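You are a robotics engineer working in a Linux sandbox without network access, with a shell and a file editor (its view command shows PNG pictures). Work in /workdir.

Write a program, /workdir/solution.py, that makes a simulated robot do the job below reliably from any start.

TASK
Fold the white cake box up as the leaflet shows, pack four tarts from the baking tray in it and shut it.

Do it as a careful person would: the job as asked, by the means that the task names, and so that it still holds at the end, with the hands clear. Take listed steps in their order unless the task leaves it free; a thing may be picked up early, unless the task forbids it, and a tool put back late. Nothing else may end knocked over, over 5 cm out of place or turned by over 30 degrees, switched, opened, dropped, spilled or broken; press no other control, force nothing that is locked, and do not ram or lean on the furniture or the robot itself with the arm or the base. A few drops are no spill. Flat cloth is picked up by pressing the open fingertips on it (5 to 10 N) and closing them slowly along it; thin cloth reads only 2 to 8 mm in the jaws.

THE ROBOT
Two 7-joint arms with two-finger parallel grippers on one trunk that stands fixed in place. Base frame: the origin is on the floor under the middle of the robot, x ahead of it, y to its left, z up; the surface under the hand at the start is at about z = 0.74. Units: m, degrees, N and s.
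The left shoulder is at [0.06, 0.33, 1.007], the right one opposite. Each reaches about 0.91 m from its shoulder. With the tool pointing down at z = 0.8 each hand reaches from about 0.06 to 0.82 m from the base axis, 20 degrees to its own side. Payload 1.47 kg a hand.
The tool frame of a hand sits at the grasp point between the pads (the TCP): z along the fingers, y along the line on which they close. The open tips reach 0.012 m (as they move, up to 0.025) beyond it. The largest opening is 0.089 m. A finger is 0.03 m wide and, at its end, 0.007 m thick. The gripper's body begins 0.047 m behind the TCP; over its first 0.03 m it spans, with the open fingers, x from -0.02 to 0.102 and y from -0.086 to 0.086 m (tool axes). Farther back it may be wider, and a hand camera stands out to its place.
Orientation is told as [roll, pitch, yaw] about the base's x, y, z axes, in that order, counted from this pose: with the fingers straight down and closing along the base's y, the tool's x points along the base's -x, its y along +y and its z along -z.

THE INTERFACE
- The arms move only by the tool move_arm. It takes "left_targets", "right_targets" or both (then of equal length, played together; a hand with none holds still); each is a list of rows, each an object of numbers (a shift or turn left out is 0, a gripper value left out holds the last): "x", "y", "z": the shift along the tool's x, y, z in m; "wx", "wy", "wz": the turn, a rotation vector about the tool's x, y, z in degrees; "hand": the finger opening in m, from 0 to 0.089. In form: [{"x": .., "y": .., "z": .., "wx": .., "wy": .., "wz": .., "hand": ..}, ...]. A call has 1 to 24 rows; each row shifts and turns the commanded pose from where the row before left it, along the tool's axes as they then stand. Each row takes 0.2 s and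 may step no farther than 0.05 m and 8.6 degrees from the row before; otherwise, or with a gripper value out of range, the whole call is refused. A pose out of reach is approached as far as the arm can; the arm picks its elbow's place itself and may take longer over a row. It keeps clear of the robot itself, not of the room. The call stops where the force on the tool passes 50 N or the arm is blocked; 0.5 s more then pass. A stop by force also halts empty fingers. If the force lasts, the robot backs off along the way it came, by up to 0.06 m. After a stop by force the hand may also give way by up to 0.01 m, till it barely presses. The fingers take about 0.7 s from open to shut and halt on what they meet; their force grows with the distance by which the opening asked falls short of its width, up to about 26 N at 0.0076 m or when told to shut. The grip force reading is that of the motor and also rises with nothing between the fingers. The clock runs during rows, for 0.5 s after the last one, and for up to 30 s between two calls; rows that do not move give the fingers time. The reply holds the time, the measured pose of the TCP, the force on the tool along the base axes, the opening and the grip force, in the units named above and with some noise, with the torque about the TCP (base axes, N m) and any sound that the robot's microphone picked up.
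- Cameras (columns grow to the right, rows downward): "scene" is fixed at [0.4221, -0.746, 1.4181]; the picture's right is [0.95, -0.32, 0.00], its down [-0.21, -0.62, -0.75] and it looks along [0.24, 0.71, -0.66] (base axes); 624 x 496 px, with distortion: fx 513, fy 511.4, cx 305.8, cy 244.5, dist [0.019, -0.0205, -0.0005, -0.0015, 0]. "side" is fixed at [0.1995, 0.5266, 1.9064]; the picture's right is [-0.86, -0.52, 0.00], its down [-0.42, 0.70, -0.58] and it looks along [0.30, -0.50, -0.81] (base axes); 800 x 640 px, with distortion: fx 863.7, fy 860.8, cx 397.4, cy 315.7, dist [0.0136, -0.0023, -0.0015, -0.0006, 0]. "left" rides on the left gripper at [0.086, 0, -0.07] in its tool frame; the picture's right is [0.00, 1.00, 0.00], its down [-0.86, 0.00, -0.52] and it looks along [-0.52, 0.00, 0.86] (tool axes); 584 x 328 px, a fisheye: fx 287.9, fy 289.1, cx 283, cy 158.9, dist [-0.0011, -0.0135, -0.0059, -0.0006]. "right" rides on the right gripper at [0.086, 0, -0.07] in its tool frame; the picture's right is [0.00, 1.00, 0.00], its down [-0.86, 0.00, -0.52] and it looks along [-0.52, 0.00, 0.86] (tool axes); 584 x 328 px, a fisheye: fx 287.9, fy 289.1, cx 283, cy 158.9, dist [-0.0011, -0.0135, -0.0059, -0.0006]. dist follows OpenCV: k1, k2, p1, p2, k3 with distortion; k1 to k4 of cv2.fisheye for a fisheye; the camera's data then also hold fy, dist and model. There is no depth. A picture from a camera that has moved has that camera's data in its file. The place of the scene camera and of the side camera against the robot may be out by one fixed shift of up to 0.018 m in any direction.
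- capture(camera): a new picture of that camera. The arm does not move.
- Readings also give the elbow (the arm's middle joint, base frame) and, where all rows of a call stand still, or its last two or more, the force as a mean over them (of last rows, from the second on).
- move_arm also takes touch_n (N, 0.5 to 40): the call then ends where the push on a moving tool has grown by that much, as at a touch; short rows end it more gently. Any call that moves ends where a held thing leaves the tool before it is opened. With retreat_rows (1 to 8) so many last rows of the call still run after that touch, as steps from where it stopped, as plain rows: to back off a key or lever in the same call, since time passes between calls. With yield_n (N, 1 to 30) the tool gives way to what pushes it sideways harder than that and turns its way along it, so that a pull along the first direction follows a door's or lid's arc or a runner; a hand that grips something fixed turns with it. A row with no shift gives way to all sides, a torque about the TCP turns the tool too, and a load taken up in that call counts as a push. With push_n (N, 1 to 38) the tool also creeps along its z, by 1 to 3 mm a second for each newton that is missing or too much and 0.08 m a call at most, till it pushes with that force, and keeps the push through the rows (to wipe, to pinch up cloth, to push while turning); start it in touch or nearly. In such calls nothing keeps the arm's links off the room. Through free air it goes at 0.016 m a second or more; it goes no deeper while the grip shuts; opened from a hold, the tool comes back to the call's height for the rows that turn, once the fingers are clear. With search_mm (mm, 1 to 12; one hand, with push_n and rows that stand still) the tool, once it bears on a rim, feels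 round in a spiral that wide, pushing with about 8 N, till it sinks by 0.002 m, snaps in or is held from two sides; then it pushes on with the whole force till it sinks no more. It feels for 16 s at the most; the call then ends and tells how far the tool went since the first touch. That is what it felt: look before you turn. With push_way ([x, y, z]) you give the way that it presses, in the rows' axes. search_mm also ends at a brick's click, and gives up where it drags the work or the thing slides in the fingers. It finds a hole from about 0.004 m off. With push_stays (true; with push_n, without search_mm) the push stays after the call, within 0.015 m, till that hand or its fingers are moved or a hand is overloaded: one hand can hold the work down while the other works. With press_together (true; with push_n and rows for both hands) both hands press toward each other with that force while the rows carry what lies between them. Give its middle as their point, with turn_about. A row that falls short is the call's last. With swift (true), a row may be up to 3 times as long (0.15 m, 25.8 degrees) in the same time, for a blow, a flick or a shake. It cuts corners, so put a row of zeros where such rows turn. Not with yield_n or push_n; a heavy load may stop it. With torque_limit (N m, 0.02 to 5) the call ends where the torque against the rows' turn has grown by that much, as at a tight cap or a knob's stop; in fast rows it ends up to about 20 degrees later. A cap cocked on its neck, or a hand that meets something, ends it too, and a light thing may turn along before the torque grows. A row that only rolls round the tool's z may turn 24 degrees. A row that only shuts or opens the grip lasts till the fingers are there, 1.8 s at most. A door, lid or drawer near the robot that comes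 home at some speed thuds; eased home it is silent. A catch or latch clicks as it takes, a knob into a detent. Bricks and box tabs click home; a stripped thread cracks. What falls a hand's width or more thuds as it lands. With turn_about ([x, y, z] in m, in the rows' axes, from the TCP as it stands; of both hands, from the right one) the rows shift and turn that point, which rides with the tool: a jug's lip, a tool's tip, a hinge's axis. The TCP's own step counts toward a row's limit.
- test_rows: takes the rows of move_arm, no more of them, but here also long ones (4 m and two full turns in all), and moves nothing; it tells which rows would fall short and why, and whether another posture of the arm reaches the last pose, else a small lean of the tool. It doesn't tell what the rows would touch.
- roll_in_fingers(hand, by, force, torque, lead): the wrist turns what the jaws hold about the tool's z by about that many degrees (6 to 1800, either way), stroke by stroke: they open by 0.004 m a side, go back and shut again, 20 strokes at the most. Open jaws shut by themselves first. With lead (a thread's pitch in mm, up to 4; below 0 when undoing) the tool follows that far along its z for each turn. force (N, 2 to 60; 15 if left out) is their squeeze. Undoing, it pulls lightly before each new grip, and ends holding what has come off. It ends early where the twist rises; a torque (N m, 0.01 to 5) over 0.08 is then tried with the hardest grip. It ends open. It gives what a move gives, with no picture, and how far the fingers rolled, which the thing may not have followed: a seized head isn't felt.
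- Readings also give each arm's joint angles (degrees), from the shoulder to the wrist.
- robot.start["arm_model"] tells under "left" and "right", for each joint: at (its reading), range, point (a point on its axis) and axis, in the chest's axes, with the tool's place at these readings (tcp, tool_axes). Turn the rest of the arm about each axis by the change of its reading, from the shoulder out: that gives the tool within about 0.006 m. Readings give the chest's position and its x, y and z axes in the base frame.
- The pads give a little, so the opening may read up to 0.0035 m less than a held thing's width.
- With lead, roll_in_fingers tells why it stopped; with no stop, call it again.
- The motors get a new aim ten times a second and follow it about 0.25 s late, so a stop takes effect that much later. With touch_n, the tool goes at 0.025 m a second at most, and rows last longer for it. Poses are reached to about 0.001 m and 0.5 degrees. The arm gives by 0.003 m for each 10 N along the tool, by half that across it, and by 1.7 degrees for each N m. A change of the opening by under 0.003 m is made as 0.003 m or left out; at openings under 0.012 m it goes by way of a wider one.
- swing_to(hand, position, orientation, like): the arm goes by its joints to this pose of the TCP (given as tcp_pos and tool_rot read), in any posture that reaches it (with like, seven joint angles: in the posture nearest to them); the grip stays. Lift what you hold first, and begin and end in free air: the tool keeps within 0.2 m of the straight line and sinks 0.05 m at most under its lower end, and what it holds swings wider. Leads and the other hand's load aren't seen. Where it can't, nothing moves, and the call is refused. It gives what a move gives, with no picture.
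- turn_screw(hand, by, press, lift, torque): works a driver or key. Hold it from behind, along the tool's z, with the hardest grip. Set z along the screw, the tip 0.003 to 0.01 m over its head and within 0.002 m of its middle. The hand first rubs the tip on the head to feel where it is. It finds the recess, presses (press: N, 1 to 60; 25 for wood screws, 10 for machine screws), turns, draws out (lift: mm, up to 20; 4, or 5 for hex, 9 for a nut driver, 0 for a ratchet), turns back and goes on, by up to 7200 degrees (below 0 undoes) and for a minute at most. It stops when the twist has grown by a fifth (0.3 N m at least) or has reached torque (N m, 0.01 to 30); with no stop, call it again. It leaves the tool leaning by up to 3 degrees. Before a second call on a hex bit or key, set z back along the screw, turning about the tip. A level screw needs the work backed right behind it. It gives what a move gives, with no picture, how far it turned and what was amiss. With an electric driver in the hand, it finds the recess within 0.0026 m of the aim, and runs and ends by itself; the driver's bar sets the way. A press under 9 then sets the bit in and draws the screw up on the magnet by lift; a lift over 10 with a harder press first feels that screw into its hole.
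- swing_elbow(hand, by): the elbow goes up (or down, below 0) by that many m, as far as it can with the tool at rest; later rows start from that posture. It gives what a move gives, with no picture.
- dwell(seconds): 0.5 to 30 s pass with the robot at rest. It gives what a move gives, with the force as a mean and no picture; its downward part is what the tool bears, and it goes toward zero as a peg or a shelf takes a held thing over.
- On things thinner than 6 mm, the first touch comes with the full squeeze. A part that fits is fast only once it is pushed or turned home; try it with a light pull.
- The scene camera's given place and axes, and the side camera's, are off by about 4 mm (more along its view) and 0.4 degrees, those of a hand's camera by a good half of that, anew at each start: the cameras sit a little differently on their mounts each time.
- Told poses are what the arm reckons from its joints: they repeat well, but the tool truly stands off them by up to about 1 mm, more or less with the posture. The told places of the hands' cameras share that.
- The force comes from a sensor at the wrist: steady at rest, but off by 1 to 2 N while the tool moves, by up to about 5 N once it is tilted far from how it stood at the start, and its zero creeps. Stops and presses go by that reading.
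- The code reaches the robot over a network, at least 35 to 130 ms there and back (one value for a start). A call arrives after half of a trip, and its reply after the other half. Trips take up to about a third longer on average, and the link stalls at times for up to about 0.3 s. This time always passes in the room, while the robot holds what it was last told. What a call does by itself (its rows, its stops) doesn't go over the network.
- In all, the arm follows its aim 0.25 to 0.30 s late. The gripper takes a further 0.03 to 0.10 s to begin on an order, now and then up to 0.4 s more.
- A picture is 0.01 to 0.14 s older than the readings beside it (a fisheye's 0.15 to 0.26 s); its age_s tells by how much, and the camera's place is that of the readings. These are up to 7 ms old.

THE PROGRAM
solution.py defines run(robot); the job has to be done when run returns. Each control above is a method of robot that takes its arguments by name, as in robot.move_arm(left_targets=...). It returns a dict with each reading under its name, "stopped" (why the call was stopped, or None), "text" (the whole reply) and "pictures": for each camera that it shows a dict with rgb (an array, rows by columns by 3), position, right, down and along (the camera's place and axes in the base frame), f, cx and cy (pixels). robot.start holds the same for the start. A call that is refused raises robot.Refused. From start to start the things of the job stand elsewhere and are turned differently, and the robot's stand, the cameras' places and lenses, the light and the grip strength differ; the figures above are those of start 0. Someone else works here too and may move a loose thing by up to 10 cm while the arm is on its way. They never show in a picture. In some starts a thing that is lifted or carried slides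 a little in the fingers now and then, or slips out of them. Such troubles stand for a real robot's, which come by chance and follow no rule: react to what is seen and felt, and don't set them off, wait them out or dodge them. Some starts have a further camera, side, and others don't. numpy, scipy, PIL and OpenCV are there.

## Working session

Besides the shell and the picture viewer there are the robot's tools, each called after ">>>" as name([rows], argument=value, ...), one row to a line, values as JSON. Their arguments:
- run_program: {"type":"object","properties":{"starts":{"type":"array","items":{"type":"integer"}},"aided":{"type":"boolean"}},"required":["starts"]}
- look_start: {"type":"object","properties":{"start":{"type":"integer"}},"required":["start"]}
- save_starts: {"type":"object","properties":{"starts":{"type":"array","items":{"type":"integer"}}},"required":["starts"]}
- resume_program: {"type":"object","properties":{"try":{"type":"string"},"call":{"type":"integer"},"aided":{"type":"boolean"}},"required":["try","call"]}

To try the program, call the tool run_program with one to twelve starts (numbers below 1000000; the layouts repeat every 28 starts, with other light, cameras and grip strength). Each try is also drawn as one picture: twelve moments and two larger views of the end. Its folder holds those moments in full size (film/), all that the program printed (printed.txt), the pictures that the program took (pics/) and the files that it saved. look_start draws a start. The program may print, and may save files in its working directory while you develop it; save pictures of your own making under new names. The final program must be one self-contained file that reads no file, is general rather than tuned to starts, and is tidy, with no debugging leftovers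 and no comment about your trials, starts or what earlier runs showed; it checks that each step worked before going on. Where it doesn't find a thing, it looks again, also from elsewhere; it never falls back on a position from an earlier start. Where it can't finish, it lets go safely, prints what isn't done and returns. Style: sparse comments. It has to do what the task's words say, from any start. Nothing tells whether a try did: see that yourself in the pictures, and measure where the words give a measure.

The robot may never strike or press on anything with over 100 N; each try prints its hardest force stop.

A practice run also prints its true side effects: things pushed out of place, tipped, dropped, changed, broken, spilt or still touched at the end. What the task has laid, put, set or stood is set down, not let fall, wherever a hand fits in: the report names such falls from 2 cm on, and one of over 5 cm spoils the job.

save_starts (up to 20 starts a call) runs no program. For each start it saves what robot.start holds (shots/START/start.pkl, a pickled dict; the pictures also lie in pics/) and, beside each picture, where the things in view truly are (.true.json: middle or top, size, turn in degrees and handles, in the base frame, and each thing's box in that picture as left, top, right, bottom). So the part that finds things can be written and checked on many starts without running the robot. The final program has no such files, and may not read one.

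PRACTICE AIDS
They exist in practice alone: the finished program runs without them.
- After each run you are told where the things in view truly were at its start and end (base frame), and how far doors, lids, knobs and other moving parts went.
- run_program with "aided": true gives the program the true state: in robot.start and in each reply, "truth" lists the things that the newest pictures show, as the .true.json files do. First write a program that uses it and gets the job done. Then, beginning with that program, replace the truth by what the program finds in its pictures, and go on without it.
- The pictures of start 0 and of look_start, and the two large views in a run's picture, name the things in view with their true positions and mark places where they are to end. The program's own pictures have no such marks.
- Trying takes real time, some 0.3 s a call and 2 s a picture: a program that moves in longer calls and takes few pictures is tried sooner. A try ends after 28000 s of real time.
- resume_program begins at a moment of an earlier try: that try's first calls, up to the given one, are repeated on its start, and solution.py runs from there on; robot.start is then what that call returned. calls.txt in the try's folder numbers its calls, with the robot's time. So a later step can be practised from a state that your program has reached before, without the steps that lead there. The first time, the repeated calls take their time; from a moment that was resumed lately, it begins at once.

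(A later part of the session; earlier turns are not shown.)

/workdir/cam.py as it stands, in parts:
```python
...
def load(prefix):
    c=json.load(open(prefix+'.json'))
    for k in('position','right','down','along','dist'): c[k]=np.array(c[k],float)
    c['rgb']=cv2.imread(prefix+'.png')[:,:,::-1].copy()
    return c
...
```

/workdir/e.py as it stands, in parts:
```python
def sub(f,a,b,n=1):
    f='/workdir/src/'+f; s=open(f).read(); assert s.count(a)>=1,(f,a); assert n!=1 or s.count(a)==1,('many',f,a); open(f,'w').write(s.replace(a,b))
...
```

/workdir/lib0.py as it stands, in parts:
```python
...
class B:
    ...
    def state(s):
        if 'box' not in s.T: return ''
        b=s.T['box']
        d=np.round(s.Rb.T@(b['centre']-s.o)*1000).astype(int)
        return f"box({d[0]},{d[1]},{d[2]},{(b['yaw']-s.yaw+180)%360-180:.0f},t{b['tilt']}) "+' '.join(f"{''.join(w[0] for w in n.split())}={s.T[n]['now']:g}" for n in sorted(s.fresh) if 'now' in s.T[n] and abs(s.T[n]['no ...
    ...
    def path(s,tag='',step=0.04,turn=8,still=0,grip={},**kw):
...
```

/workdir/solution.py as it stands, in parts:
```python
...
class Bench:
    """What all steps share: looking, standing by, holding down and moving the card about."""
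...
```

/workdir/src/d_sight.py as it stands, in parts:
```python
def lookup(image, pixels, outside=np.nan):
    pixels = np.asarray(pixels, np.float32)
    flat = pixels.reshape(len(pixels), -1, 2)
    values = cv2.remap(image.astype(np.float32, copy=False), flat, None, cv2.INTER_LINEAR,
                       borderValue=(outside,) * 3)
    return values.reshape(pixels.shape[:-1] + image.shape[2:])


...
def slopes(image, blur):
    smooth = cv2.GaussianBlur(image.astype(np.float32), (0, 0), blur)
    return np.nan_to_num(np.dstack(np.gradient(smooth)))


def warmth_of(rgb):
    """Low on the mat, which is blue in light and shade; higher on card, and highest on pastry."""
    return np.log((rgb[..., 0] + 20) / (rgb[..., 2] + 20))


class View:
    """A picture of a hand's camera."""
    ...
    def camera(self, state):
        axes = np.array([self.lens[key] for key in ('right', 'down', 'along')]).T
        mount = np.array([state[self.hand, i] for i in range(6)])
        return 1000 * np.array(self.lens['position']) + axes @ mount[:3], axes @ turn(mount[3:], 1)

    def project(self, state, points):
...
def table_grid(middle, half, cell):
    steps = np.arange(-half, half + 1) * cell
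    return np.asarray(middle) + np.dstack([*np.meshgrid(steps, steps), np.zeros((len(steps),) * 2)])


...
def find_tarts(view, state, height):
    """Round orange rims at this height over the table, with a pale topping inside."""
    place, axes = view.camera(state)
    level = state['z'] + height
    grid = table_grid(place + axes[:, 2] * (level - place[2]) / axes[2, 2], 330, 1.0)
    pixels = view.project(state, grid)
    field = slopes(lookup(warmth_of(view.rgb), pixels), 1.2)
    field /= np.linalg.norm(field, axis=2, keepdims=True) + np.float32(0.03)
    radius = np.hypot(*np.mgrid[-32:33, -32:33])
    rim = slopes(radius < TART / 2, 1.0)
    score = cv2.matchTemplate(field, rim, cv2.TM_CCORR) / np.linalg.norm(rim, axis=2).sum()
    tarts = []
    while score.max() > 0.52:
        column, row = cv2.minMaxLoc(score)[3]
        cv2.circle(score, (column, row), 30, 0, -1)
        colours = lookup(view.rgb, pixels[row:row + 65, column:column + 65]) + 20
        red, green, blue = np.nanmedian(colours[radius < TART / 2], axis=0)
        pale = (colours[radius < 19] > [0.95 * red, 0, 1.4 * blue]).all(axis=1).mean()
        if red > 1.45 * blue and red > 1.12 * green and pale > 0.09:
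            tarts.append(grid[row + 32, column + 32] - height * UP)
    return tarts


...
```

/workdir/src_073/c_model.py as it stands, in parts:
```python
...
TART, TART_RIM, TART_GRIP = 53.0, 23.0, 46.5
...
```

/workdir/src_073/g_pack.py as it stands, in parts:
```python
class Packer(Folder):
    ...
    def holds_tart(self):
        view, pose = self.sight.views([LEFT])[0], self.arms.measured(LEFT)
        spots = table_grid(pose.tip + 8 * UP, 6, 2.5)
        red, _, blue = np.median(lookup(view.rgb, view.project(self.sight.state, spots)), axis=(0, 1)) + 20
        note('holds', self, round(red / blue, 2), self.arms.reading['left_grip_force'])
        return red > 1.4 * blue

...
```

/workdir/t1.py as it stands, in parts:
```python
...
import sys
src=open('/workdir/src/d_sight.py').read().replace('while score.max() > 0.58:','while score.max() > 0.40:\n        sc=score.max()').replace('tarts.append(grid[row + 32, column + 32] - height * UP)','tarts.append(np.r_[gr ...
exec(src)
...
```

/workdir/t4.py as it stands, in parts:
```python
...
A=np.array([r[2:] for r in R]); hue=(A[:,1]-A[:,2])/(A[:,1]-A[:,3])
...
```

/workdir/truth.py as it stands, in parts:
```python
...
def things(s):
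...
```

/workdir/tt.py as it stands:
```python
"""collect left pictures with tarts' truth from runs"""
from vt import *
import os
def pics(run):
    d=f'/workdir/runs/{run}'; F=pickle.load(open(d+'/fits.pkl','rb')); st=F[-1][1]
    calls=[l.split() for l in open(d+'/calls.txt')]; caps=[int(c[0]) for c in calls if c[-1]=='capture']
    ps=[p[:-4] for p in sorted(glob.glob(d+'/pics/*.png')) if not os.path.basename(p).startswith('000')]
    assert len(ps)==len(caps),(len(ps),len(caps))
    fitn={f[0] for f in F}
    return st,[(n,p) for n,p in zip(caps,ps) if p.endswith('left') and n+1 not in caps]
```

```bash
cd /workdir && cat > t7.py <<'EOF'
from tt import *
from multiprocessing import Pool
cv2.setNumThreads(1)
def cands(view,state,height=23.):
    place, axes = view.camera(state); level = state['z'] + height
    grid = table_grid(place + axes[:, 2] * (level - place[2]) / axes[2, 2], 330, 1.0)
    pixels = view.project(state, grid)
    field = slopes(lookup(warmth_of(view.rgb), pixels), 1.2)
    field /= np.linalg.norm(field, axis=2, keepdims=True) + np.float32(0.03)
    radius = np.hypot(*np.mgrid[-32:33, -32:33])
    rim = slopes(radius<TART/2, 1.0)
    score = cv2.matchTemplate(field, rim, cv2.TM_CCORR) / np.linalg.norm(rim, axis=2).sum()
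    while score.max() > 0.40:
        s=score.max(); column, row = cv2.minMaxLoc(score)[3]
        cv2.circle(score, (column, row), 30, 0, -1)
        C=lookup(view.rgb, pixels[row:row + 65, column:column + 65])+20
        r,g,b=np.nanmedian(C[radius<TART/2],axis=0)
        I=C[radius<19]
        pale=(I>[0.95*r,0,1.4*b]).all(1).mean()
        pale2=(I>[0.95*r,0,b+0.35*(r-b)]).all(1).mean()
        if r>1.15*b: yield (*grid[row+32,column+32][:2],s,r,r/b,r/g,(r-g)/(r-b),pale,pale2)
if __name__=='__main__':
    np.set_printoptions(suppress=True,linewidth=200)
    st=pickle.load(open('runs/075_start5023/fits.pkl','rb'))[-1][1]
    for n in (12,377,447,449,451,454,523,525,527,575,577,579,603,605):
        for c in cands(View('left',load(f'runs/074_start5023/pics/{n:03d}_left')),st): print(n,np.round(c,2))
EOF
python3 t7.py 2>/dev/null
```

```text
12 [649.72 207.17   0.76 243.54   2.22   1.32   0.44   0.29   0.29]
12 [629.72 118.17   0.63 265.03   1.67   1.16   0.35   0.19   0.35]
12 [742.72 185.17   0.62 261.17   1.82   1.21   0.38   0.24   0.34]
12 [721.72  96.17   0.55 266.25   1.6    1.14   0.33   0.12   0.37]
12 [751.72 363.17   0.45 161.3    2.3    1.2    0.29   0.02   0.  ]
12 [660.72 414.17   0.45 176.84   2.63   1.2    0.27   0.05   0.  ]
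12 [776.72 386.17   0.42 187.94   2.74   1.2    0.27   0.     0.  ]
377 [648.69 207.75   0.77 236.41   2.24   1.32   0.44   0.3    0.29]
377 [628.69 118.75   0.66 259.92   1.76   1.18   0.36   0.23   0.35]
377 [735.69 187.75   0.64 257.02   1.89   1.22   0.38   0.23   0.29]
377 [719.69  96.75   0.58 259.6    1.69   1.17   0.36   0.17   0.33]
377 [661.69 414.75   0.45 167.13   2.55   1.2    0.28   0.     0.  ]
377 [775.69 384.75   0.43 169.64   2.67   1.21   0.28   0.     0.  ]
377 [752.69 363.75   0.42 148.62   2.32   1.19   0.28   0.05   0.02]
447 [737.86 185.77   0.62 254.17   1.82   1.2    0.38   0.22   0.31]
447 [722.86  94.77   0.51 255.84   1.6    1.15   0.35   0.12   0.38]
447 [661.86 413.77   0.46 173.88   2.62   1.22   0.29   0.03   0.  ]
447 [751.86 363.77   0.43 151.57   2.25   1.2    0.29   0.05   0.03]
447 [774.86 384.77   0.43 166.93   2.6    1.21   0.28   0.     0.  ]
449 [738.39 184.06   0.6  260.82   1.8    1.19   0.37   0.2    0.28]
449 [718.39  93.06   0.52 262.65   1.6    1.14   0.34   0.1    0.3 ]
449 [760.39 368.06   0.48 166.15   2.45   1.21   0.29   0.     0.  ]
449 [656.39 480.06   0.44 153.88   2.29   1.19   0.28   0.02   0.01]
449 [661.39 417.06   0.41 180.54   2.52   1.21   0.28   0.     0.  ]
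449 [788.39 481.06   0.41 143.41   2.21   1.21   0.32   0.     0.  ]
451 [718.06  97.72   0.67 257.61   1.88   1.2    0.36   0.25   0.31]
451 [739.06 185.72   0.51 206.09   2.21   1.32   0.44   0.35   0.33]
451 [761.06 351.72   0.42 144.45   2.31   1.2    0.29   0.     0.  ]
454 [740.43 188.09   0.72 263.38   2.02   1.24   0.38   0.29   0.33]
454 [718.43  97.09   0.64 267.26   1.95   1.21   0.35   0.26   0.28]
523 [743.18 185.35   0.6  267.68   1.79   1.19   0.36   0.25   0.36]
523 [719.18  89.35   0.5  269.38   1.59   1.12   0.3    0.14   0.39]
523 [661.18 414.35   0.44 184.46   2.59   1.2    0.27   0.01   0.  ]
523 [778.18 390.35   0.44 194.59   2.78   1.22   0.28   0.     0.  ]
525 [738.02 183.56   0.58 249.71   1.79   1.19   0.37   0.21   0.29]
525 [715.02  87.56   0.55 252.33   1.57   1.14   0.33   0.07   0.3 ]
525 [759.02 368.56   0.47 161.42   2.48   1.21   0.29   0.02   0.  ]
525 [656.02 480.56   0.47 150.69   2.35   1.19   0.27   0.02   0.01]
525 [789.02 482.56   0.44 149.09   2.37   1.22   0.31   0.     0.  ]
525 [663.02 417.56   0.41 175.08   2.54   1.21   0.29   0.     0.  ]
527 [716.25  93.5    0.69 262.64   1.89   1.2    0.36   0.25   0.31]
527 [740.25 186.5    0.56 226.76   2.12   1.28   0.42   0.34   0.35]
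527 [762.25 351.5    0.43 146.53   2.34   1.2    0.29   0.     0.  ]
575 [736.88 187.41   0.62 259.2    1.78   1.18   0.36   0.19   0.28]
575 [716.88  86.41   0.5  261.53   1.68   1.16   0.34   0.17   0.34]
575 [660.88 413.41   0.44 175.87   2.62   1.22   0.29   0.02   0.  ]
575 [776.88 388.41   0.44 182.22   2.77   1.22   0.28   0.     0.  ]
575 [752.88 365.41   0.41 157.29   2.35   1.2    0.29   0.07   0.04]
577 [739.71 183.85   0.6  254.46   1.79   1.19   0.36   0.2    0.28]
577 [715.71  84.85   0.55 256.17   1.57   1.14   0.34   0.07   0.3 ]
577 [759.71 368.85   0.48 164.04   2.46   1.21   0.29   0.02   0.  ]
577 [791.71 483.85   0.45 152.5    2.41   1.22   0.31   0.     0.  ]
577 [658.71 480.85   0.45 154.64   2.41   1.19   0.27   0.03   0.01]
577 [663.71 417.85   0.4  179.77   2.56   1.21   0.29   0.     0.  ]
579 [713.81  89.23   0.7  253.12   1.89   1.2    0.36   0.25   0.3 ]
579 [737.81 185.23   0.54 217.28   2.09   1.26   0.4    0.31   0.32]
579 [759.81 349.23   0.41 140.97   2.27   1.2    0.29   0.     0.  ]
603 [736.61 187.98   0.62 266.24   1.8    1.19   0.36   0.21   0.3 ]
603 [714.61  84.98   0.48 268.96   1.65   1.15   0.33   0.17   0.36]
603 [777.61 388.98   0.44 187.03   2.73   1.22   0.28   0.     0.  ]
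603 [658.61 412.98   0.42 184.07   2.55   1.2    0.28   0.01   0.  ]
605 [738.   184.4    0.61 247.68   1.79   1.19   0.36   0.19   0.28]
605 [714.    83.4    0.54 250.05   1.55   1.13   0.33   0.06   0.29]
605 [759.   368.4    0.48 163.26   2.49   1.21   0.29   0.03   0.  ]
605 [658.   480.4    0.44 151.05   2.39   1.2    0.28   0.04   0.02]
605 [790.   482.4    0.43 149.23   2.4    1.22   0.31   0.     0.  ]
```

```bash
cd /workdir && cat > t8.py <<'EOF'
from t7 import *
def one(run):
    try: st,P=pics(run)
    except Exception as e: return []
    return [(run,p.split('/')[-1],*c) for n,p in P for c in cands(View('left',load(p)),st)]
runs=[d.split('/')[-1] for d in sorted(glob.glob('runs/060*')+glob.glob('runs/05[2357]*')+glob.glob('runs/075*'))]
R=sum(Pool(2).map(one,runs),[]); pickle.dump(R,open('v/cands2.pkl','wb'))
EOF
python3 t8.py 2>/dev/null; cat > t9.py <<'EOF'
import pickle,numpy as np
np.set_printoptions(suppress=True,linewidth=200)
R=pickle.load(open('v/cands2.pkl','rb')); A=np.array([r[2:] for r in R])
x,y,s,r,rb,rg,hue,p,p2=A.T
old=(s>0.52)&(rb>1.45)&(rg>1.12)&(p>0.09)
print(len(A),old.sum()); print('old p2',np.percentile(p2[old],[0,0.3,1,5,50,99,100]),'hue',np.percentile(hue[old],[0,1,50,99,100]))
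m=(rb>1.3)&(rg>1.06)
print(np.histogram2d(s[m],p2[m],[np.arange(.40,.85,.04),np.arange(0,.6,.03)])[0].astype(int))
new=(s>0.48)&m&(p2>0.15)
for n,k in(('lost',old&~new),('gained',new&~old)):
    print(n,k.sum())
    for i in np.flatnonzero(k)[:30]: print(R[i][:2],np.round(A[i],2))
EOF
python3 t9.py
```

```text
2722 1642
old p2 [0.13688889 0.18242667 0.19858667 0.23644444 0.27911111 0.34327111 0.416     ] hue [0.3150897  0.36223014 0.4926154  0.57650727 0.5935716 ]
[[249  15  11   8  15  19  17  10   9   5   0   2   0   2   0   4   3   0   0]
 [424   3   1   1   7   9  15  10  13   6   2   0   0   0   0   0   0   0   0]
 [125   1   0   0   0   5  11   5   6   0   3   1   1   0   0   0   0   0   0]
 [ 17   1   0   0   0   2   8   7   2   2   2   1   2   1   0   0   0   0   0]
 [ 26   0   0   0   1   1   3   6  10   3   4   1   0   0   0   0   0   0   0]
 [ 10   0   0   0   0   1   2  16   7   9   6   2   2   2   0   0   0   0   0]
 [  0   0   0   0   0   0   3   8  12  12   0   1   2   3   0   0   0   0   0]
 [  0   0   0   0   0   0   3   4   7  10   3   1   0   0   0   0   0   0   0]
 [  0   0   0   0   0   0   1  13  68  29  17   4   1   0   0   0   0   0   0]
 [  0   0   0   0   0   0   0  12 116 290  91  11   0   1   0   0   0   0   0]
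 [  0   0   0   0   0   0   0   2 221 508  88   0   0   0   0   0   0   0   0]]
lost 1
('057_start2014', '332_left') [594.54 179.86   0.57 231.07   2.01   1.31   0.47   0.09   0.14]
gained 35
('052_start1010', '382_left') [681.77 204.02   0.48 160.27   2.27   1.42   0.53   0.18   0.17]
('053_start54', '340_left') [592.98 180.56   0.49 208.08   2.04   1.31   0.46   0.17   0.19]
('055_start28', '362_left') [580.68 203.04   0.51 229.05   1.98   1.27   0.43   0.18   0.22]
('055_start28', '367_left') [689.98 138.66   0.52 193.65   2.23   1.37   0.49   0.32   0.3 ]
('055_start33', '344_left') [761.34  65.97   0.49 198.     2.41   1.44   0.52   0.22   0.2 ]
('055_start49', '380_left') [615.26 241.01   0.49 146.69   2.18   1.36   0.49   0.16   0.16]
('055_start6', '346_left') [663.52  95.59   0.52 221.78   1.95   1.29   0.46   0.18   0.22]
('055_start6', '367_left') [663.3   96.07   0.5  232.32   1.96   1.3    0.47   0.19   0.22]
('055_start6', '388_left') [663.6   95.83   0.5  237.76   1.97   1.3    0.47   0.18   0.21]
('055_start8', '356_left') [655.72 109.44   0.51 218.45   2.06   1.37   0.52   0.24   0.26]
('055_start8', '377_left') [655.8  109.28   0.5  209.26   2.05   1.37   0.53   0.24   0.25]
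('057_start2015', '011_left') [730.61 275.74   0.49 219.77   2.21   1.37   0.49   0.17   0.17]
('057_start2015', '372_left') [732.47 275.16   0.49 223.35   2.19   1.38   0.5    0.2    0.19]
('057_start2015', '420_left') [731.7  275.5    0.51 214.78   2.23   1.38   0.5    0.21   0.2 ]
('057_start2016', '385_left') [671.31 226.2    0.49 206.75   2.17   1.36   0.49   0.26   0.26]
('057_start2021', '337_left') [769.91 268.44   0.48 193.39   2.11   1.08   0.14   0.22   0.23]
('057_start2021', '394_left') [660.69 103.77   0.5  182.51   1.87   1.25   0.42   0.18   0.26]
('057_start2022', '344_left') [570.85 181.17   0.49 212.04   1.94   1.28   0.45   0.19   0.24]
('057_start2022', '365_left') [571.31 181.1    0.5  204.73   1.93   1.29   0.47   0.2    0.24]
('057_start2024', '377_left') [653.68 110.38   0.51 210.99   2.33   1.39   0.49   0.24   0.2 ]
('057_start33', '344_left') [764.86  58.98   0.52 197.88   2.1    1.41   0.55   0.17   0.17]
('060_start3016', '334_left') [726.16  72.13   0.52 207.06   2.26   1.35   0.47   0.22   0.2 ]
('060_start3016', '380_left') [725.47  71.03   0.5  209.63   2.26   1.36   0.47   0.2    0.19]
('060_start3017', '389_left') [617.51 240.53   0.48 145.21   2.1    1.31   0.46   0.16   0.16]
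('060_start3020', '344_left') [666.57  99.73   0.51 180.21   2.03   1.33   0.49   0.16   0.18]
('060_start3020', '366_left') [666.25  99.06   0.51 177.67   2.05   1.33   0.49   0.17   0.19]
('060_start3023', '348_left') [731.4  277.22   0.49 196.89   2.27   1.36   0.48   0.2    0.18]
('060_start3023', '415_left') [730.84 277.96   0.5  222.01   2.29   1.36   0.47   0.23   0.22]
('075_start5023', '012_left') [722.44  95.41   0.52 263.73   1.63   1.15   0.34   0.15   0.37]
('075_start5023', '343_left') [652.55 208.72   0.52 183.99   2.28   1.35   0.46   0.34   0.32]
```

```bash
cd /workdir && grep -h " holds " runs/*/log.txt | awk '{print $(NF-1)}' | sort -n | head -30 | tr '\n' ' '; python3 - <<'EOF'
from e import *
sub('d_sight.py',"""        pale = (colours[radius < 19] > [0.95 * red, 0, 1.4 * blue]).all(axis=1).mean()
        if red > 1.45 * blue and red > 1.12 * green and pale > 0.09:""","""        pale = (colours[radius < 19] > [0.95 * red, 0, 0.65 * blue + 0.35 * red]).all(axis=1).mean()
        if red > 1.35 * blue and red - green > 0.22 * (red - blue) and pale > 0.12:""")
EOF
echo; ./M @060_start39 000_ 00[789] 01; cat runs/060_start39/log.txt | cut -c1-200 | head; python3 - <<'EOF'
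import sys; sys.path.insert(0,'/workdir')
from truth import things
import glob,numpy as np
for s in sorted(int(d.split('/')[1]) for d in glob.glob('shots/*')):
    T=things(s); g=lambda n:[t for t in T if t['name']==n]
    b,t=g('white cake box'),g('baking tray')
    if b and t and (t[0]['centre'][1]<b[0]['centre'][1]+0.15): print(s,[(x['name'],x.get('centre'),x.get('yaw')) for x in T if not x['name'].startswith('white cake box ')])
EOF
```

```text
0.69 0.7 0.73 0.74 0.76 0.96 0.98 1.72 1.73 1.74 1.77 1.82 1.85 1.86 1.86 1.86 1.87 1.89 1.89 1.9 1.9 1.9 1.9 1.91 1.91 1.91 1.92 1.92 1.93 1.93 
== 1 1s find the blank
8   fit q0.98 (694,199,10) err(-2.6,-0.1,-1.0,-0.5)
== 14 16s lay the blank ready
Trouble with "lay the blank ready": the baking tray lies in the way of the blank.
14 trouble L(-101,-143,219)F(0,0,0)w68.0 R(-286,-373,271)F(-0,0,-0) box(-3,-0,-0) 
== 22 24s lay the blank ready
Trouble with "lay the blank ready": the baking tray lies in the way of the blank.
22 trouble L(-213,20,277)F(1,0,0)w88.2 R(-286,-372,265)F(0,0,0) box(-3,-0,-0) 
== 30 30s lay the blank ready
Trouble with "lay the blank ready": the baking tray lies in the way of the blank.
39 [('white cake box', [0.691, 0.198, 0.735], 10.0), ('tart', [0.64, -0.077, 0.75], -113.0), ('tart', [0.708, -0.185, 0.75], -153.0), ('tart', [0.728, -0.097, 0.75], 167.0), ('tart', [0.62, -0.165, 0.75], -73.0), ('leaflet', [0.437, 0.236, 0.866], 90.0), ('baking tray', [0.674, -0.131, 0.737], 167.0), ('yellow napkin', [0.621, -0.423, 0.749], None)]
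123 [('white cake box', [0.691, 0.198, 0.732], 10.0), ('tart', [0.64, -0.077, 0.748], -113.0), ('tart', [0.708, -0.185, 0.748], -153.0), ('tart', [0.728, -0.097, 0.748], 167.0), ('tart', [0.62, -0.165, 0.748], -73.0), ('leaflet', [0.437, 0.236, 0.863], 90.0), ('yellow napkin', [0.621, -0.423, 0.746], None), ('baking tray', [0.674, -0.131, 0.735], 167.0)]
```

View /workdir/v/m.png

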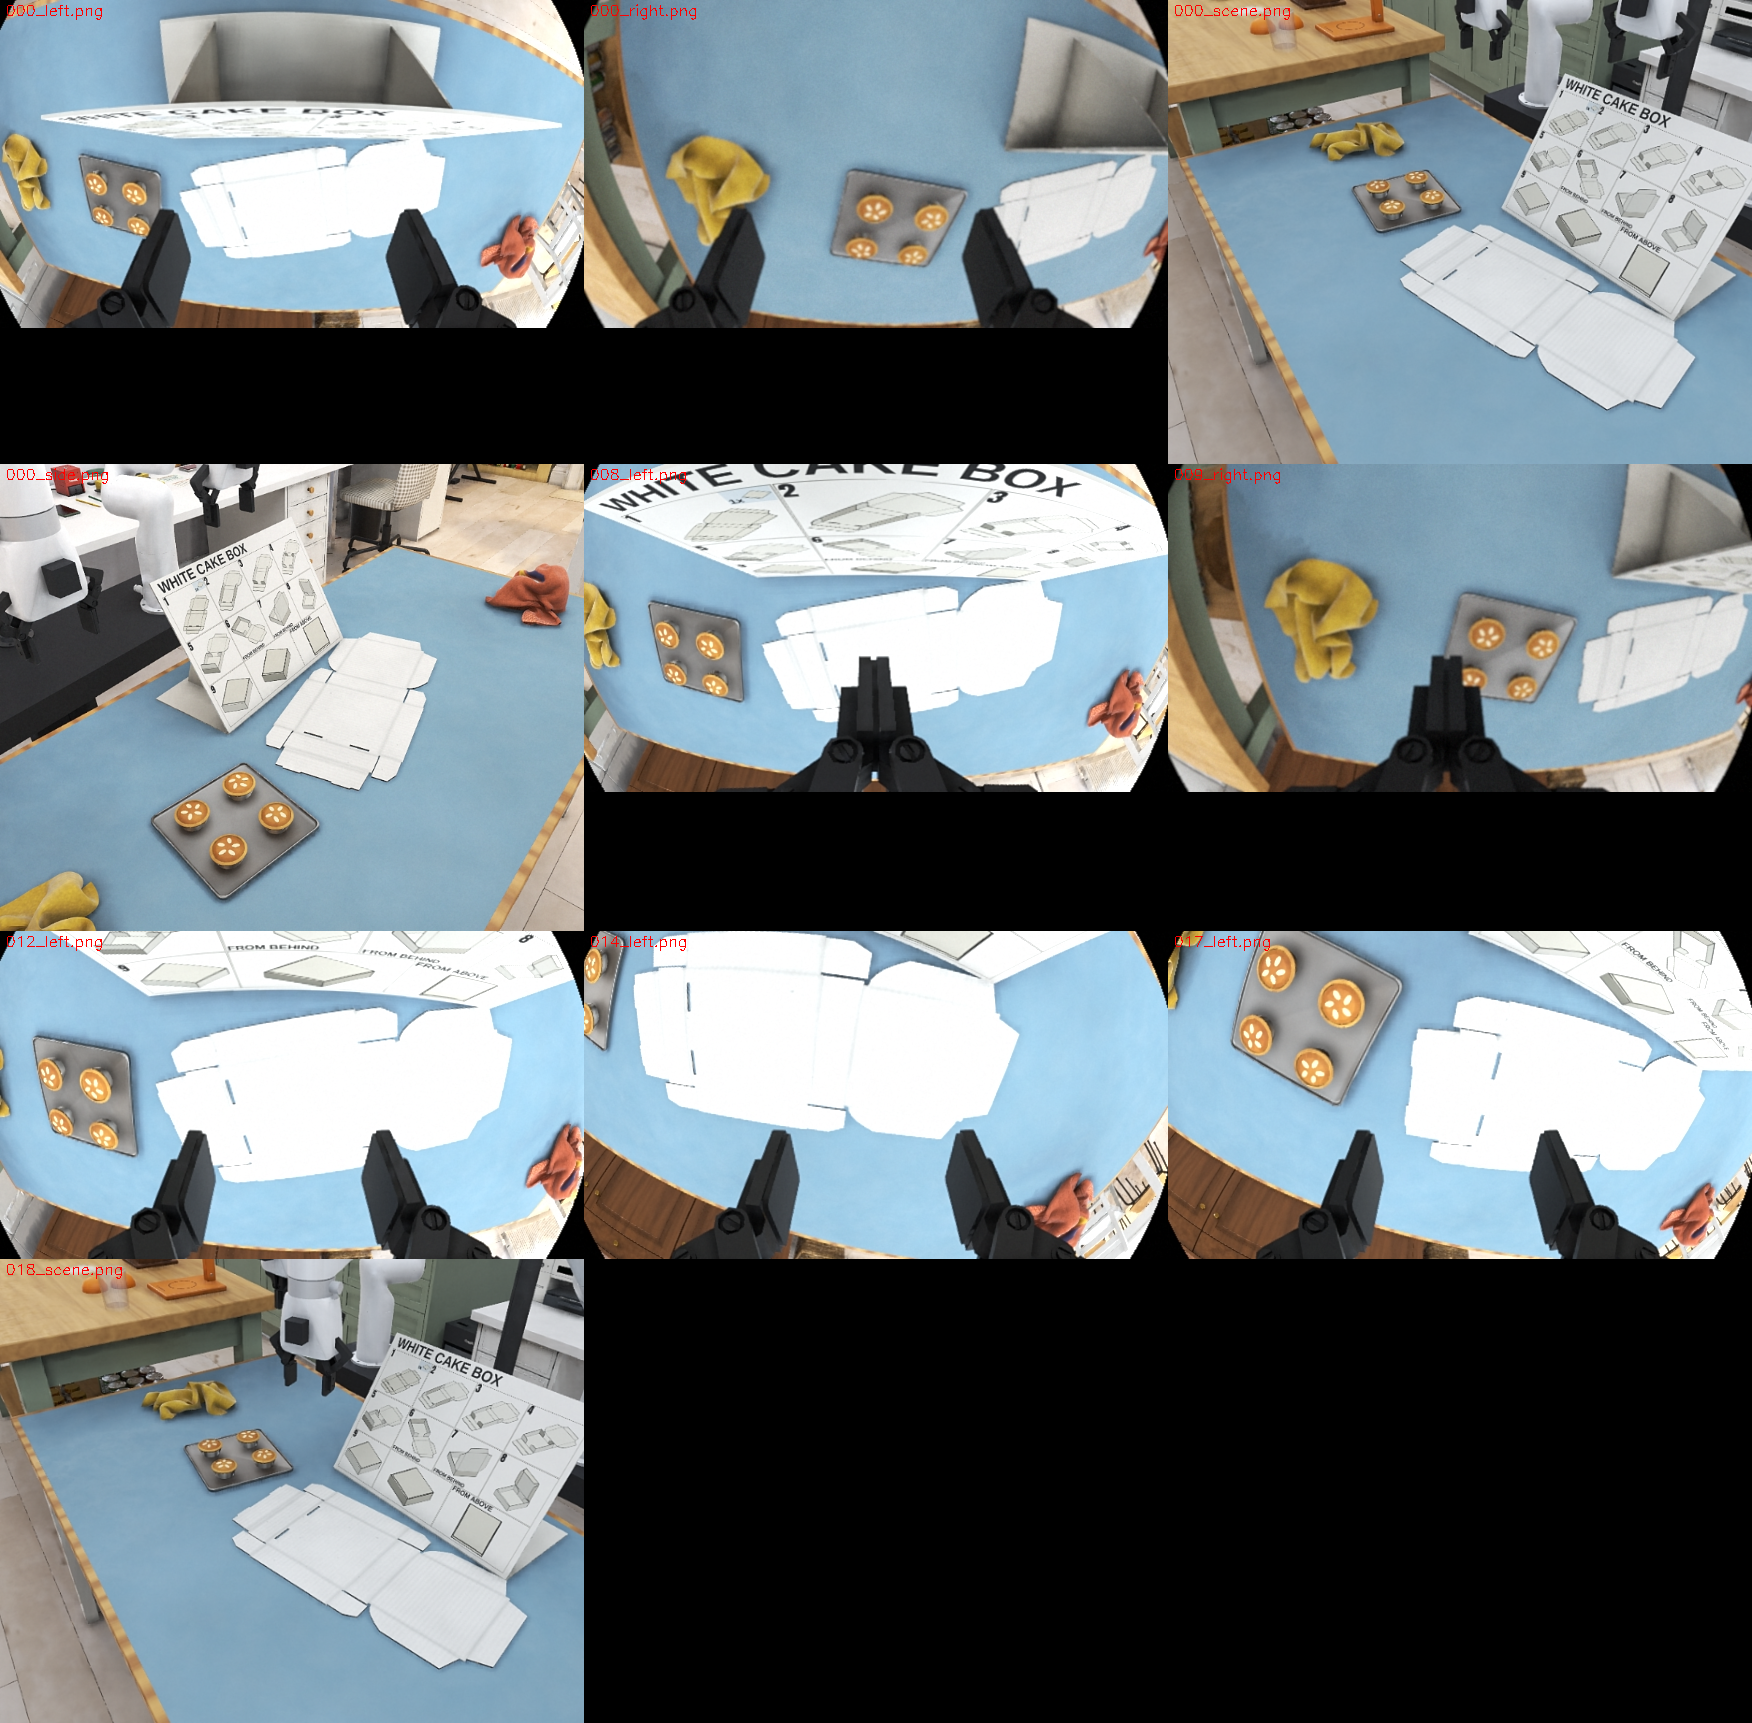

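```bash
cd /workdir && python3 - <<'EOF'
from e import *
sub('g_pack.py',"return red > 1.4 * blue","return red > 1.3 * blue")
EOF
./mk && cat >> solution.py <<'EOF'

_locate = Bench.locate
def locate(self, loose=None, guesses=()):
    def blind(*a, **k):
        del self.sight.track
        log(SPY.n, 'BLIND')
        return 0.0
    self.sight.track = blind
    _locate(self, loose, guesses)
Bench.locate = locate
EOF
```

```text
(no output)
```

>>> run_program(starts=[1085,1067], aided=true)

```text
start 1085: the program ran to its end; ended at 1544 s after 681 calls; force stops 0; side effects: none; picture: runs/076_start1085/film.png
truly, at the start (base frame, m): white cake box middle [0.653, -0.21, 0.743], turned 52.0 degrees; tart middle [0.705, 0.224, 0.758], turned 169.0 degrees; white cake box inside top [0.651, -0.209, 0.744], turned 52.0 degrees; tart middle [0.687, 0.136, 0.758], turned -151.0 degrees; tart middle [0.599, 0.153, 0.758], turned -71.0 degrees; tart middle [0.616, 0.242, 0.758], turned -111.0 degrees; baking tray middle [0.652, 0.189, 0.745], turned 169.0 degrees; white cake box left lid wing middle [0.426, -0.152, 0.743], turned to 0.0 degrees (shut 90.0, open 0.0); white cake box lid flap middle [0.409, -0.019, 0.743], turned to 0.0 degrees (shut 90.0, open 0.0); white cake box lid middle [0.486, -0.08, 0.743], turned to 0.0 degrees (shut 90.0, open 0.0); white cake box right lid wing middle [0.542, -0.004, 0.743], turned to 0.0 degrees (shut 90.0, open 0.0); white cake box left back ear middle [0.505, -0.225, 0.743], turned to 0.0 degrees (shut 90.0, open 0.0); yellow napkin middle [0.662, 0.437, 0.757], its own corners [[0.544, 0.478, 0.746], [0.584, 0.392, 0.742], [0.722, 0.343, 0.744], [0.691, 0.496, 0.746]], 33% lying open; white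 cake box back wall middle [0.568, -0.143, 0.743], turned to -0.0 degrees (shut 90.0, open 0.0); white cake box right back ear middle [0.632, -0.063, 0.743], turned to 0.0 degrees (shut 90.0, open 0.0); white cake box left side middle [0.589, -0.291, 0.743], turned to 0.0 degrees (shut 90.0, open 0.0)
truly, at the end (base frame, m): white cake box middle [0.457, -0.106, 0.743], turned 180.0 degrees; tart middle [0.425, -0.141, 0.757], turned -71.0 degrees; white cake box inside top [0.457, -0.108, 0.744], turned 180.0 degrees; tart middle [0.491, -0.14, 0.757], turned -152.0 degrees; tart middle [0.425, -0.075, 0.757], turned -110.0 degrees; tart middle [0.491, -0.075, 0.757], turned 170.0 degrees; white cake box wall top middle [0.458, -0.023, 0.786], turned to 82.9 degrees (shut 90.0, open 0.0); white cake box lid middle [0.457, -0.113, 0.786], turned to 92.8 degrees (shut 90.0, open 0.0); white cake box lid flap middle [0.458, -0.031, 0.769], turned to 86.6 degrees (shut 90.0, open 0.0); white cake box back wall middle [0.457, -0.194, 0.765], turned to 87.0 degrees (shut 90.0, open 0.0); white cake box inner wall middle [0.458, -0.026, 0.766], turned to 96.1 degrees (shut 90.0, open 0.0); white cake box front wall middle [0.458, -0.019, 0.765], turned to 89.4 degrees (shut 90.0, open 0.0); white cake box left back ear middle [0.515, -0.19, 0.765], turned to 89.4 degrees (shut 90.0, open 0.0); white cake box right front ear middle [0.403, -0.023, 0.765], turned to 89.5 degrees (shut 90.0, open 0.0); white cake box right back ear middle [0.4, -0.189, 0.765], turned to 89.4 degrees (shut 90.0, open 0.0); white cake box left front ear middle [0.512, -0.023, 0.765], turned to 89.5 degrees (shut 90.0, open 0.0)
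truly, parts that move: white cake box left lid wing turns from 90 (shut) to 0 (open) degrees: 0 at the start, 0 to 172 on the way, 91.9 at the end; white cake box lid flap turns from 90 (shut) to 0 (open) degrees: 0 at the start, -15.4 to 107.6 on the way, 86.6 at the end; white cake box lid turns from 90 (shut) to 0 (open) degrees: 0 at the start, -1.6 to 92.8 on the way, 92.8 at the end; white cake box right lid wing turns from 90 (shut) to 0 (open) degrees: 0 at the start, 0 to 172 on the way, 92.2 at the end; white cake box left back ear turns from 90 (shut) to 0 (open) degrees: 0 at the start, -1.3 to 171.3 on the way, 89.4 at the end; white cake box back wall turns from 90 (shut) to 0 (open) degrees: -0 at the start, -2.1 to 90.6 on the way, 87 at the end; white cake box right back ear turns from 90 (shut) to 0 (open) degrees: 0 at the start, -5.1 to 170.4 on the way, 89.4 at the end; white cake box left side turns from 90 (shut) to 0 (open) degrees: 0 at the start, 0 to 134.8 on the way, 88.8 at the end

start 1067: the program ran to its end; ended at 1392 s after 622 calls; force stops 0; side effects: none; picture: runs/076_start1067/film.png
truly, at the start (base frame, m): white cake box middle [0.623, -0.069, 0.744], turned -179.0 degrees; tart middle [0.56, 0.241, 0.759], turned -6.0 degrees; white cake box inside top [0.623, -0.07, 0.745], turned -179.0 degrees; tart middle [0.658, 0.322, 0.759], turned 114.0 degrees; tart middle [0.569, 0.331, 0.759], turned 34.0 degrees; tart middle [0.649, 0.232, 0.759], turned 74.0 degrees; white cake box right side middle [0.52, -0.071, 0.744], turned to 0.0 degrees (shut 90.0, open 0.0); white cake box right front ear middle [0.518, 0.04, 0.744], turned to -0.0 degrees (shut 90.0, open 0.0); white cake box right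 back ear middle [0.522, -0.178, 0.744], turned to 0.0 degrees (shut 90.0, open 0.0); white cake box front wall middle [0.621, 0.04, 0.744], turned to -0.0 degrees (shut 90.0, open 0.0); white cake box wall top middle [0.621, 0.064, 0.744], turned to -0.0 degrees (shut 90.0, open 0.0); white cake box inner wall middle [0.62, 0.089, 0.744], turned to 0.0 degrees (shut 90.0, open 0.0); white cake box back wall middle [0.625, -0.177, 0.744], turned to -0.0 degrees (shut 90.0, open 0.0); white cake box right lid wing middle [0.534, -0.285, 0.744], turned to 0.0 degrees (shut 90.0, open 0.0); white cake box left side middle [0.726, -0.067, 0.744], turned to 0.0 degrees (shut 90.0, open 0.0); white cake box left front ear middle [0.724, 0.044, 0.744], turned to -0.0 degrees (shut 90.0, open 0.0)
truly, at the end (base frame, m): white cake box middle [0.457, -0.102, 0.744], turned 180.0 degrees; tart middle [0.424, -0.137, 0.758], turned -6.0 degrees; white cake box inside top [0.457, -0.104, 0.745], turned 180.0 degrees; tart middle [0.49, -0.138, 0.758], turned 73.0 degrees; tart middle [0.425, -0.073, 0.758], turned 35.0 degrees; tart middle [0.492, -0.073, 0.758], turned 115.0 degrees; white cake box wall top middle [0.457, -0.019, 0.787], turned to 86.3 degrees (shut 90.0, open 0.0); white cake box lid middle [0.457, -0.109, 0.787], turned to 92.9 degrees (shut 90.0, open 0.0); white cake box lid flap middle [0.457, -0.027, 0.77], turned to 86.5 degrees (shut 90.0, open 0.0); white cake box back wall middle [0.457, -0.19, 0.765], turned to 87.0 degrees (shut 90.0, open 0.0); white cake box front wall middle [0.457, -0.015, 0.765], turned to 89.3 degrees (shut 90.0, open 0.0); white cake box inner wall middle [0.457, -0.023, 0.766], turned to 92.8 degrees (shut 90.0, open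 0.0); white cake box right front ear middle [0.402, -0.019, 0.766], turned to 89.5 degrees (shut 90.0, open 0.0); white cake box left front ear middle [0.512, -0.019, 0.766], turned to 89.5 degrees (shut 90.0, open 0.0); white cake box left back ear middle [0.514, -0.186, 0.765], turned to 89.3 degrees (shut 90.0, open 0.0); white cake box right back ear middle [0.399, -0.186, 0.765], turned to 89.3 degrees (shut 90.0, open 0.0)
truly, parts that move: white cake box right side turns from 90 (shut) to 0 (open) degrees: 0 at the start, 0 to 137.3 on the way, 89 at the end; white cake box right front ear turns from 90 (shut) to 0 (open) degrees: -0 at the start, -5.6 to 145.6 on the way, 89.5 at the end; white cake box right back ear turns from 90 (shut) to 0 (open) degrees: 0 at the start, -5.5 to 169.9 on the way, 89.3 at the end; white cake box front wall turns from 90 (shut) to 0 (open) degrees: -0 at the start, -0 to 90.7 on the way, 89.3 at the end; white cake box wall top turns from 90 (shut) to 0 (open) degrees: -0 at the start, -0 to 93.8 on the way, 86.3 at the end; white cake box inner wall turns from 90 (shut) to 0 (open) degrees: 0 at the start, 0 to 109.3 on the way, 92.8 at the end; white cake box back wall turns from 90 (shut) to 0 (open) degrees: -0 at the start, -2.1 to 90.6 on the way, 87 at the end; white cake box right lid wing turns from 90 (shut) to 0 (open) degrees: 0 at the start, 0 to 172 on the way, 91.4 at the end
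```

```bash
cd /workdir && ./L "" 'Trouble|DONE|Error|==|!' | grep -v "left the tool\|click" | cut -c1-170; ./mk
```

```text
#### 076_start1067 11:35:15 calls 622
== 1 1s find the blank
== 10 13s lay the blank ready
== 65 148s fold up the first side
== 106 238s fold up the second side
   ! 108 left hand out of reach, approached as far as the arm can: row 8 (row 8: the arm would meet the other arm; short by 0.009 m and 0.0 degrees)
   ! 110 left hand out of reach, approached as far as the arm can: row 1 (row 1: the arm would meet the other arm; short by 0.012 m and 0.0 degrees)
   ! 111 left hand out of reach, approached as far as the arm can: row 4 (row 4: the arm would meet the other arm; short by 0.011 m and 0.0 degrees)
Trouble with "fold up the second side": a place is out of reach.
   ! 115 left hand out of reach, approached as far as the arm can: row 1 (row 1: the arm would meet the other arm; short by 0.027 m and 0.0 degrees)
== 118 263s fold up the second side
== 159 354s fold in the front ears
== 187 430s fold in the back ears
== 215 505s fold up the front wall
== 266 640s roll the front wall over and lock it
== 334 784s fold up the back wall
== 360 845s fold the wings and the flap
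== 405 960s crease the wings
== 452 1079s pack four tarts
== 573 1292s shut the lid
DONE 1392s
#### 076_start1085 11:35:15 calls 681
== 1 1s find the blank
== 10 12s lay the blank ready
== 135 335s fold up the first side
== 176 423s fold up the second side
== 216 508s fold in the front ears
== 244 582s fold in the back ears
== 272 658s fold up the front wall
== 324 793s roll the front wall over and lock it
== 391 937s fold up the back wall
== 417 996s fold the wings and the flap
== 462 1108s crease the wings
== 509 1226s pack four tarts
== 632 1443s shut the lid
DONE 1544s
```

```bash
cd /workdir && ./mk final && awk 'length>120' solution.py | wc -l; grep -c "note" solution.py; diff final_073.py solution.py; cp solution.py final_077.py; rm -rf src_077; cp -r src src_077
```

```text
0
0
435c435
< def fit_card(views, state, doubts, reaches=(12, 8, 5, 3)):
---
> def fit_card(views, state, doubts, reaches):
520,521c520,521
<         pale = (colours[radius < 19] > [0.95 * red, 0, 1.4 * blue]).all(axis=1).mean()
<         if red > 1.45 * blue and red > 1.12 * green and pale > 0.09:
---
>         pale = (colours[radius < 19] > [0.95 * red, 0, 0.65 * blue + 0.35 * red]).all(axis=1).mean()
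>         if red > 1.35 * blue and red - green > 0.22 * (red - blue) and pale > 0.12:
590c590,592
<         return fit_card(views, state, doubts)
---
>         # A wide search may be lured away from a good guess by the card's brown cut edges.
>         fits = [fit_card(views, state, doubts, reaches) for reaches in ((12, 8, 5, 3), (4, 3, 3))]
>         return max(fits, key=lambda fit: fit[1])
667c669
<         """Finds the card from where the hands are, else from higher up and other sides."""
---
>         """Finds the card, if need be from higher up and other sides; if it hasn't moved, the hands come back."""
669a672,674
>         before, low = self.box, dict(self.arms.aim)
>         self.rise(*HANDS, height=230)
>         high = dict(self.arms.aim)
671c676
<             self.stand(230, left=Pose([x, 90, self.table + 270], attitude(camera)),
---
>             self.stand(left=Pose([x, 90, self.table + 270], attitude(camera)),
674,675c679,684
<                 return
<         raise Failure('the box is not to be seen')
---
>                 break
>         else:
>             raise Failure('the box is not to be seen')
>         if distance(before.origin, self.box.origin) < 10 and abs(wrap(before.yaw - self.box.yaw)) <= 10:
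>             self.stand(**high)
>             self.arms.fly({hand: [low[hand]] for hand in HANDS}, 25)
1182c1191
<         return red > 1.4 * blue
---
>         return red > 1.3 * blue
```

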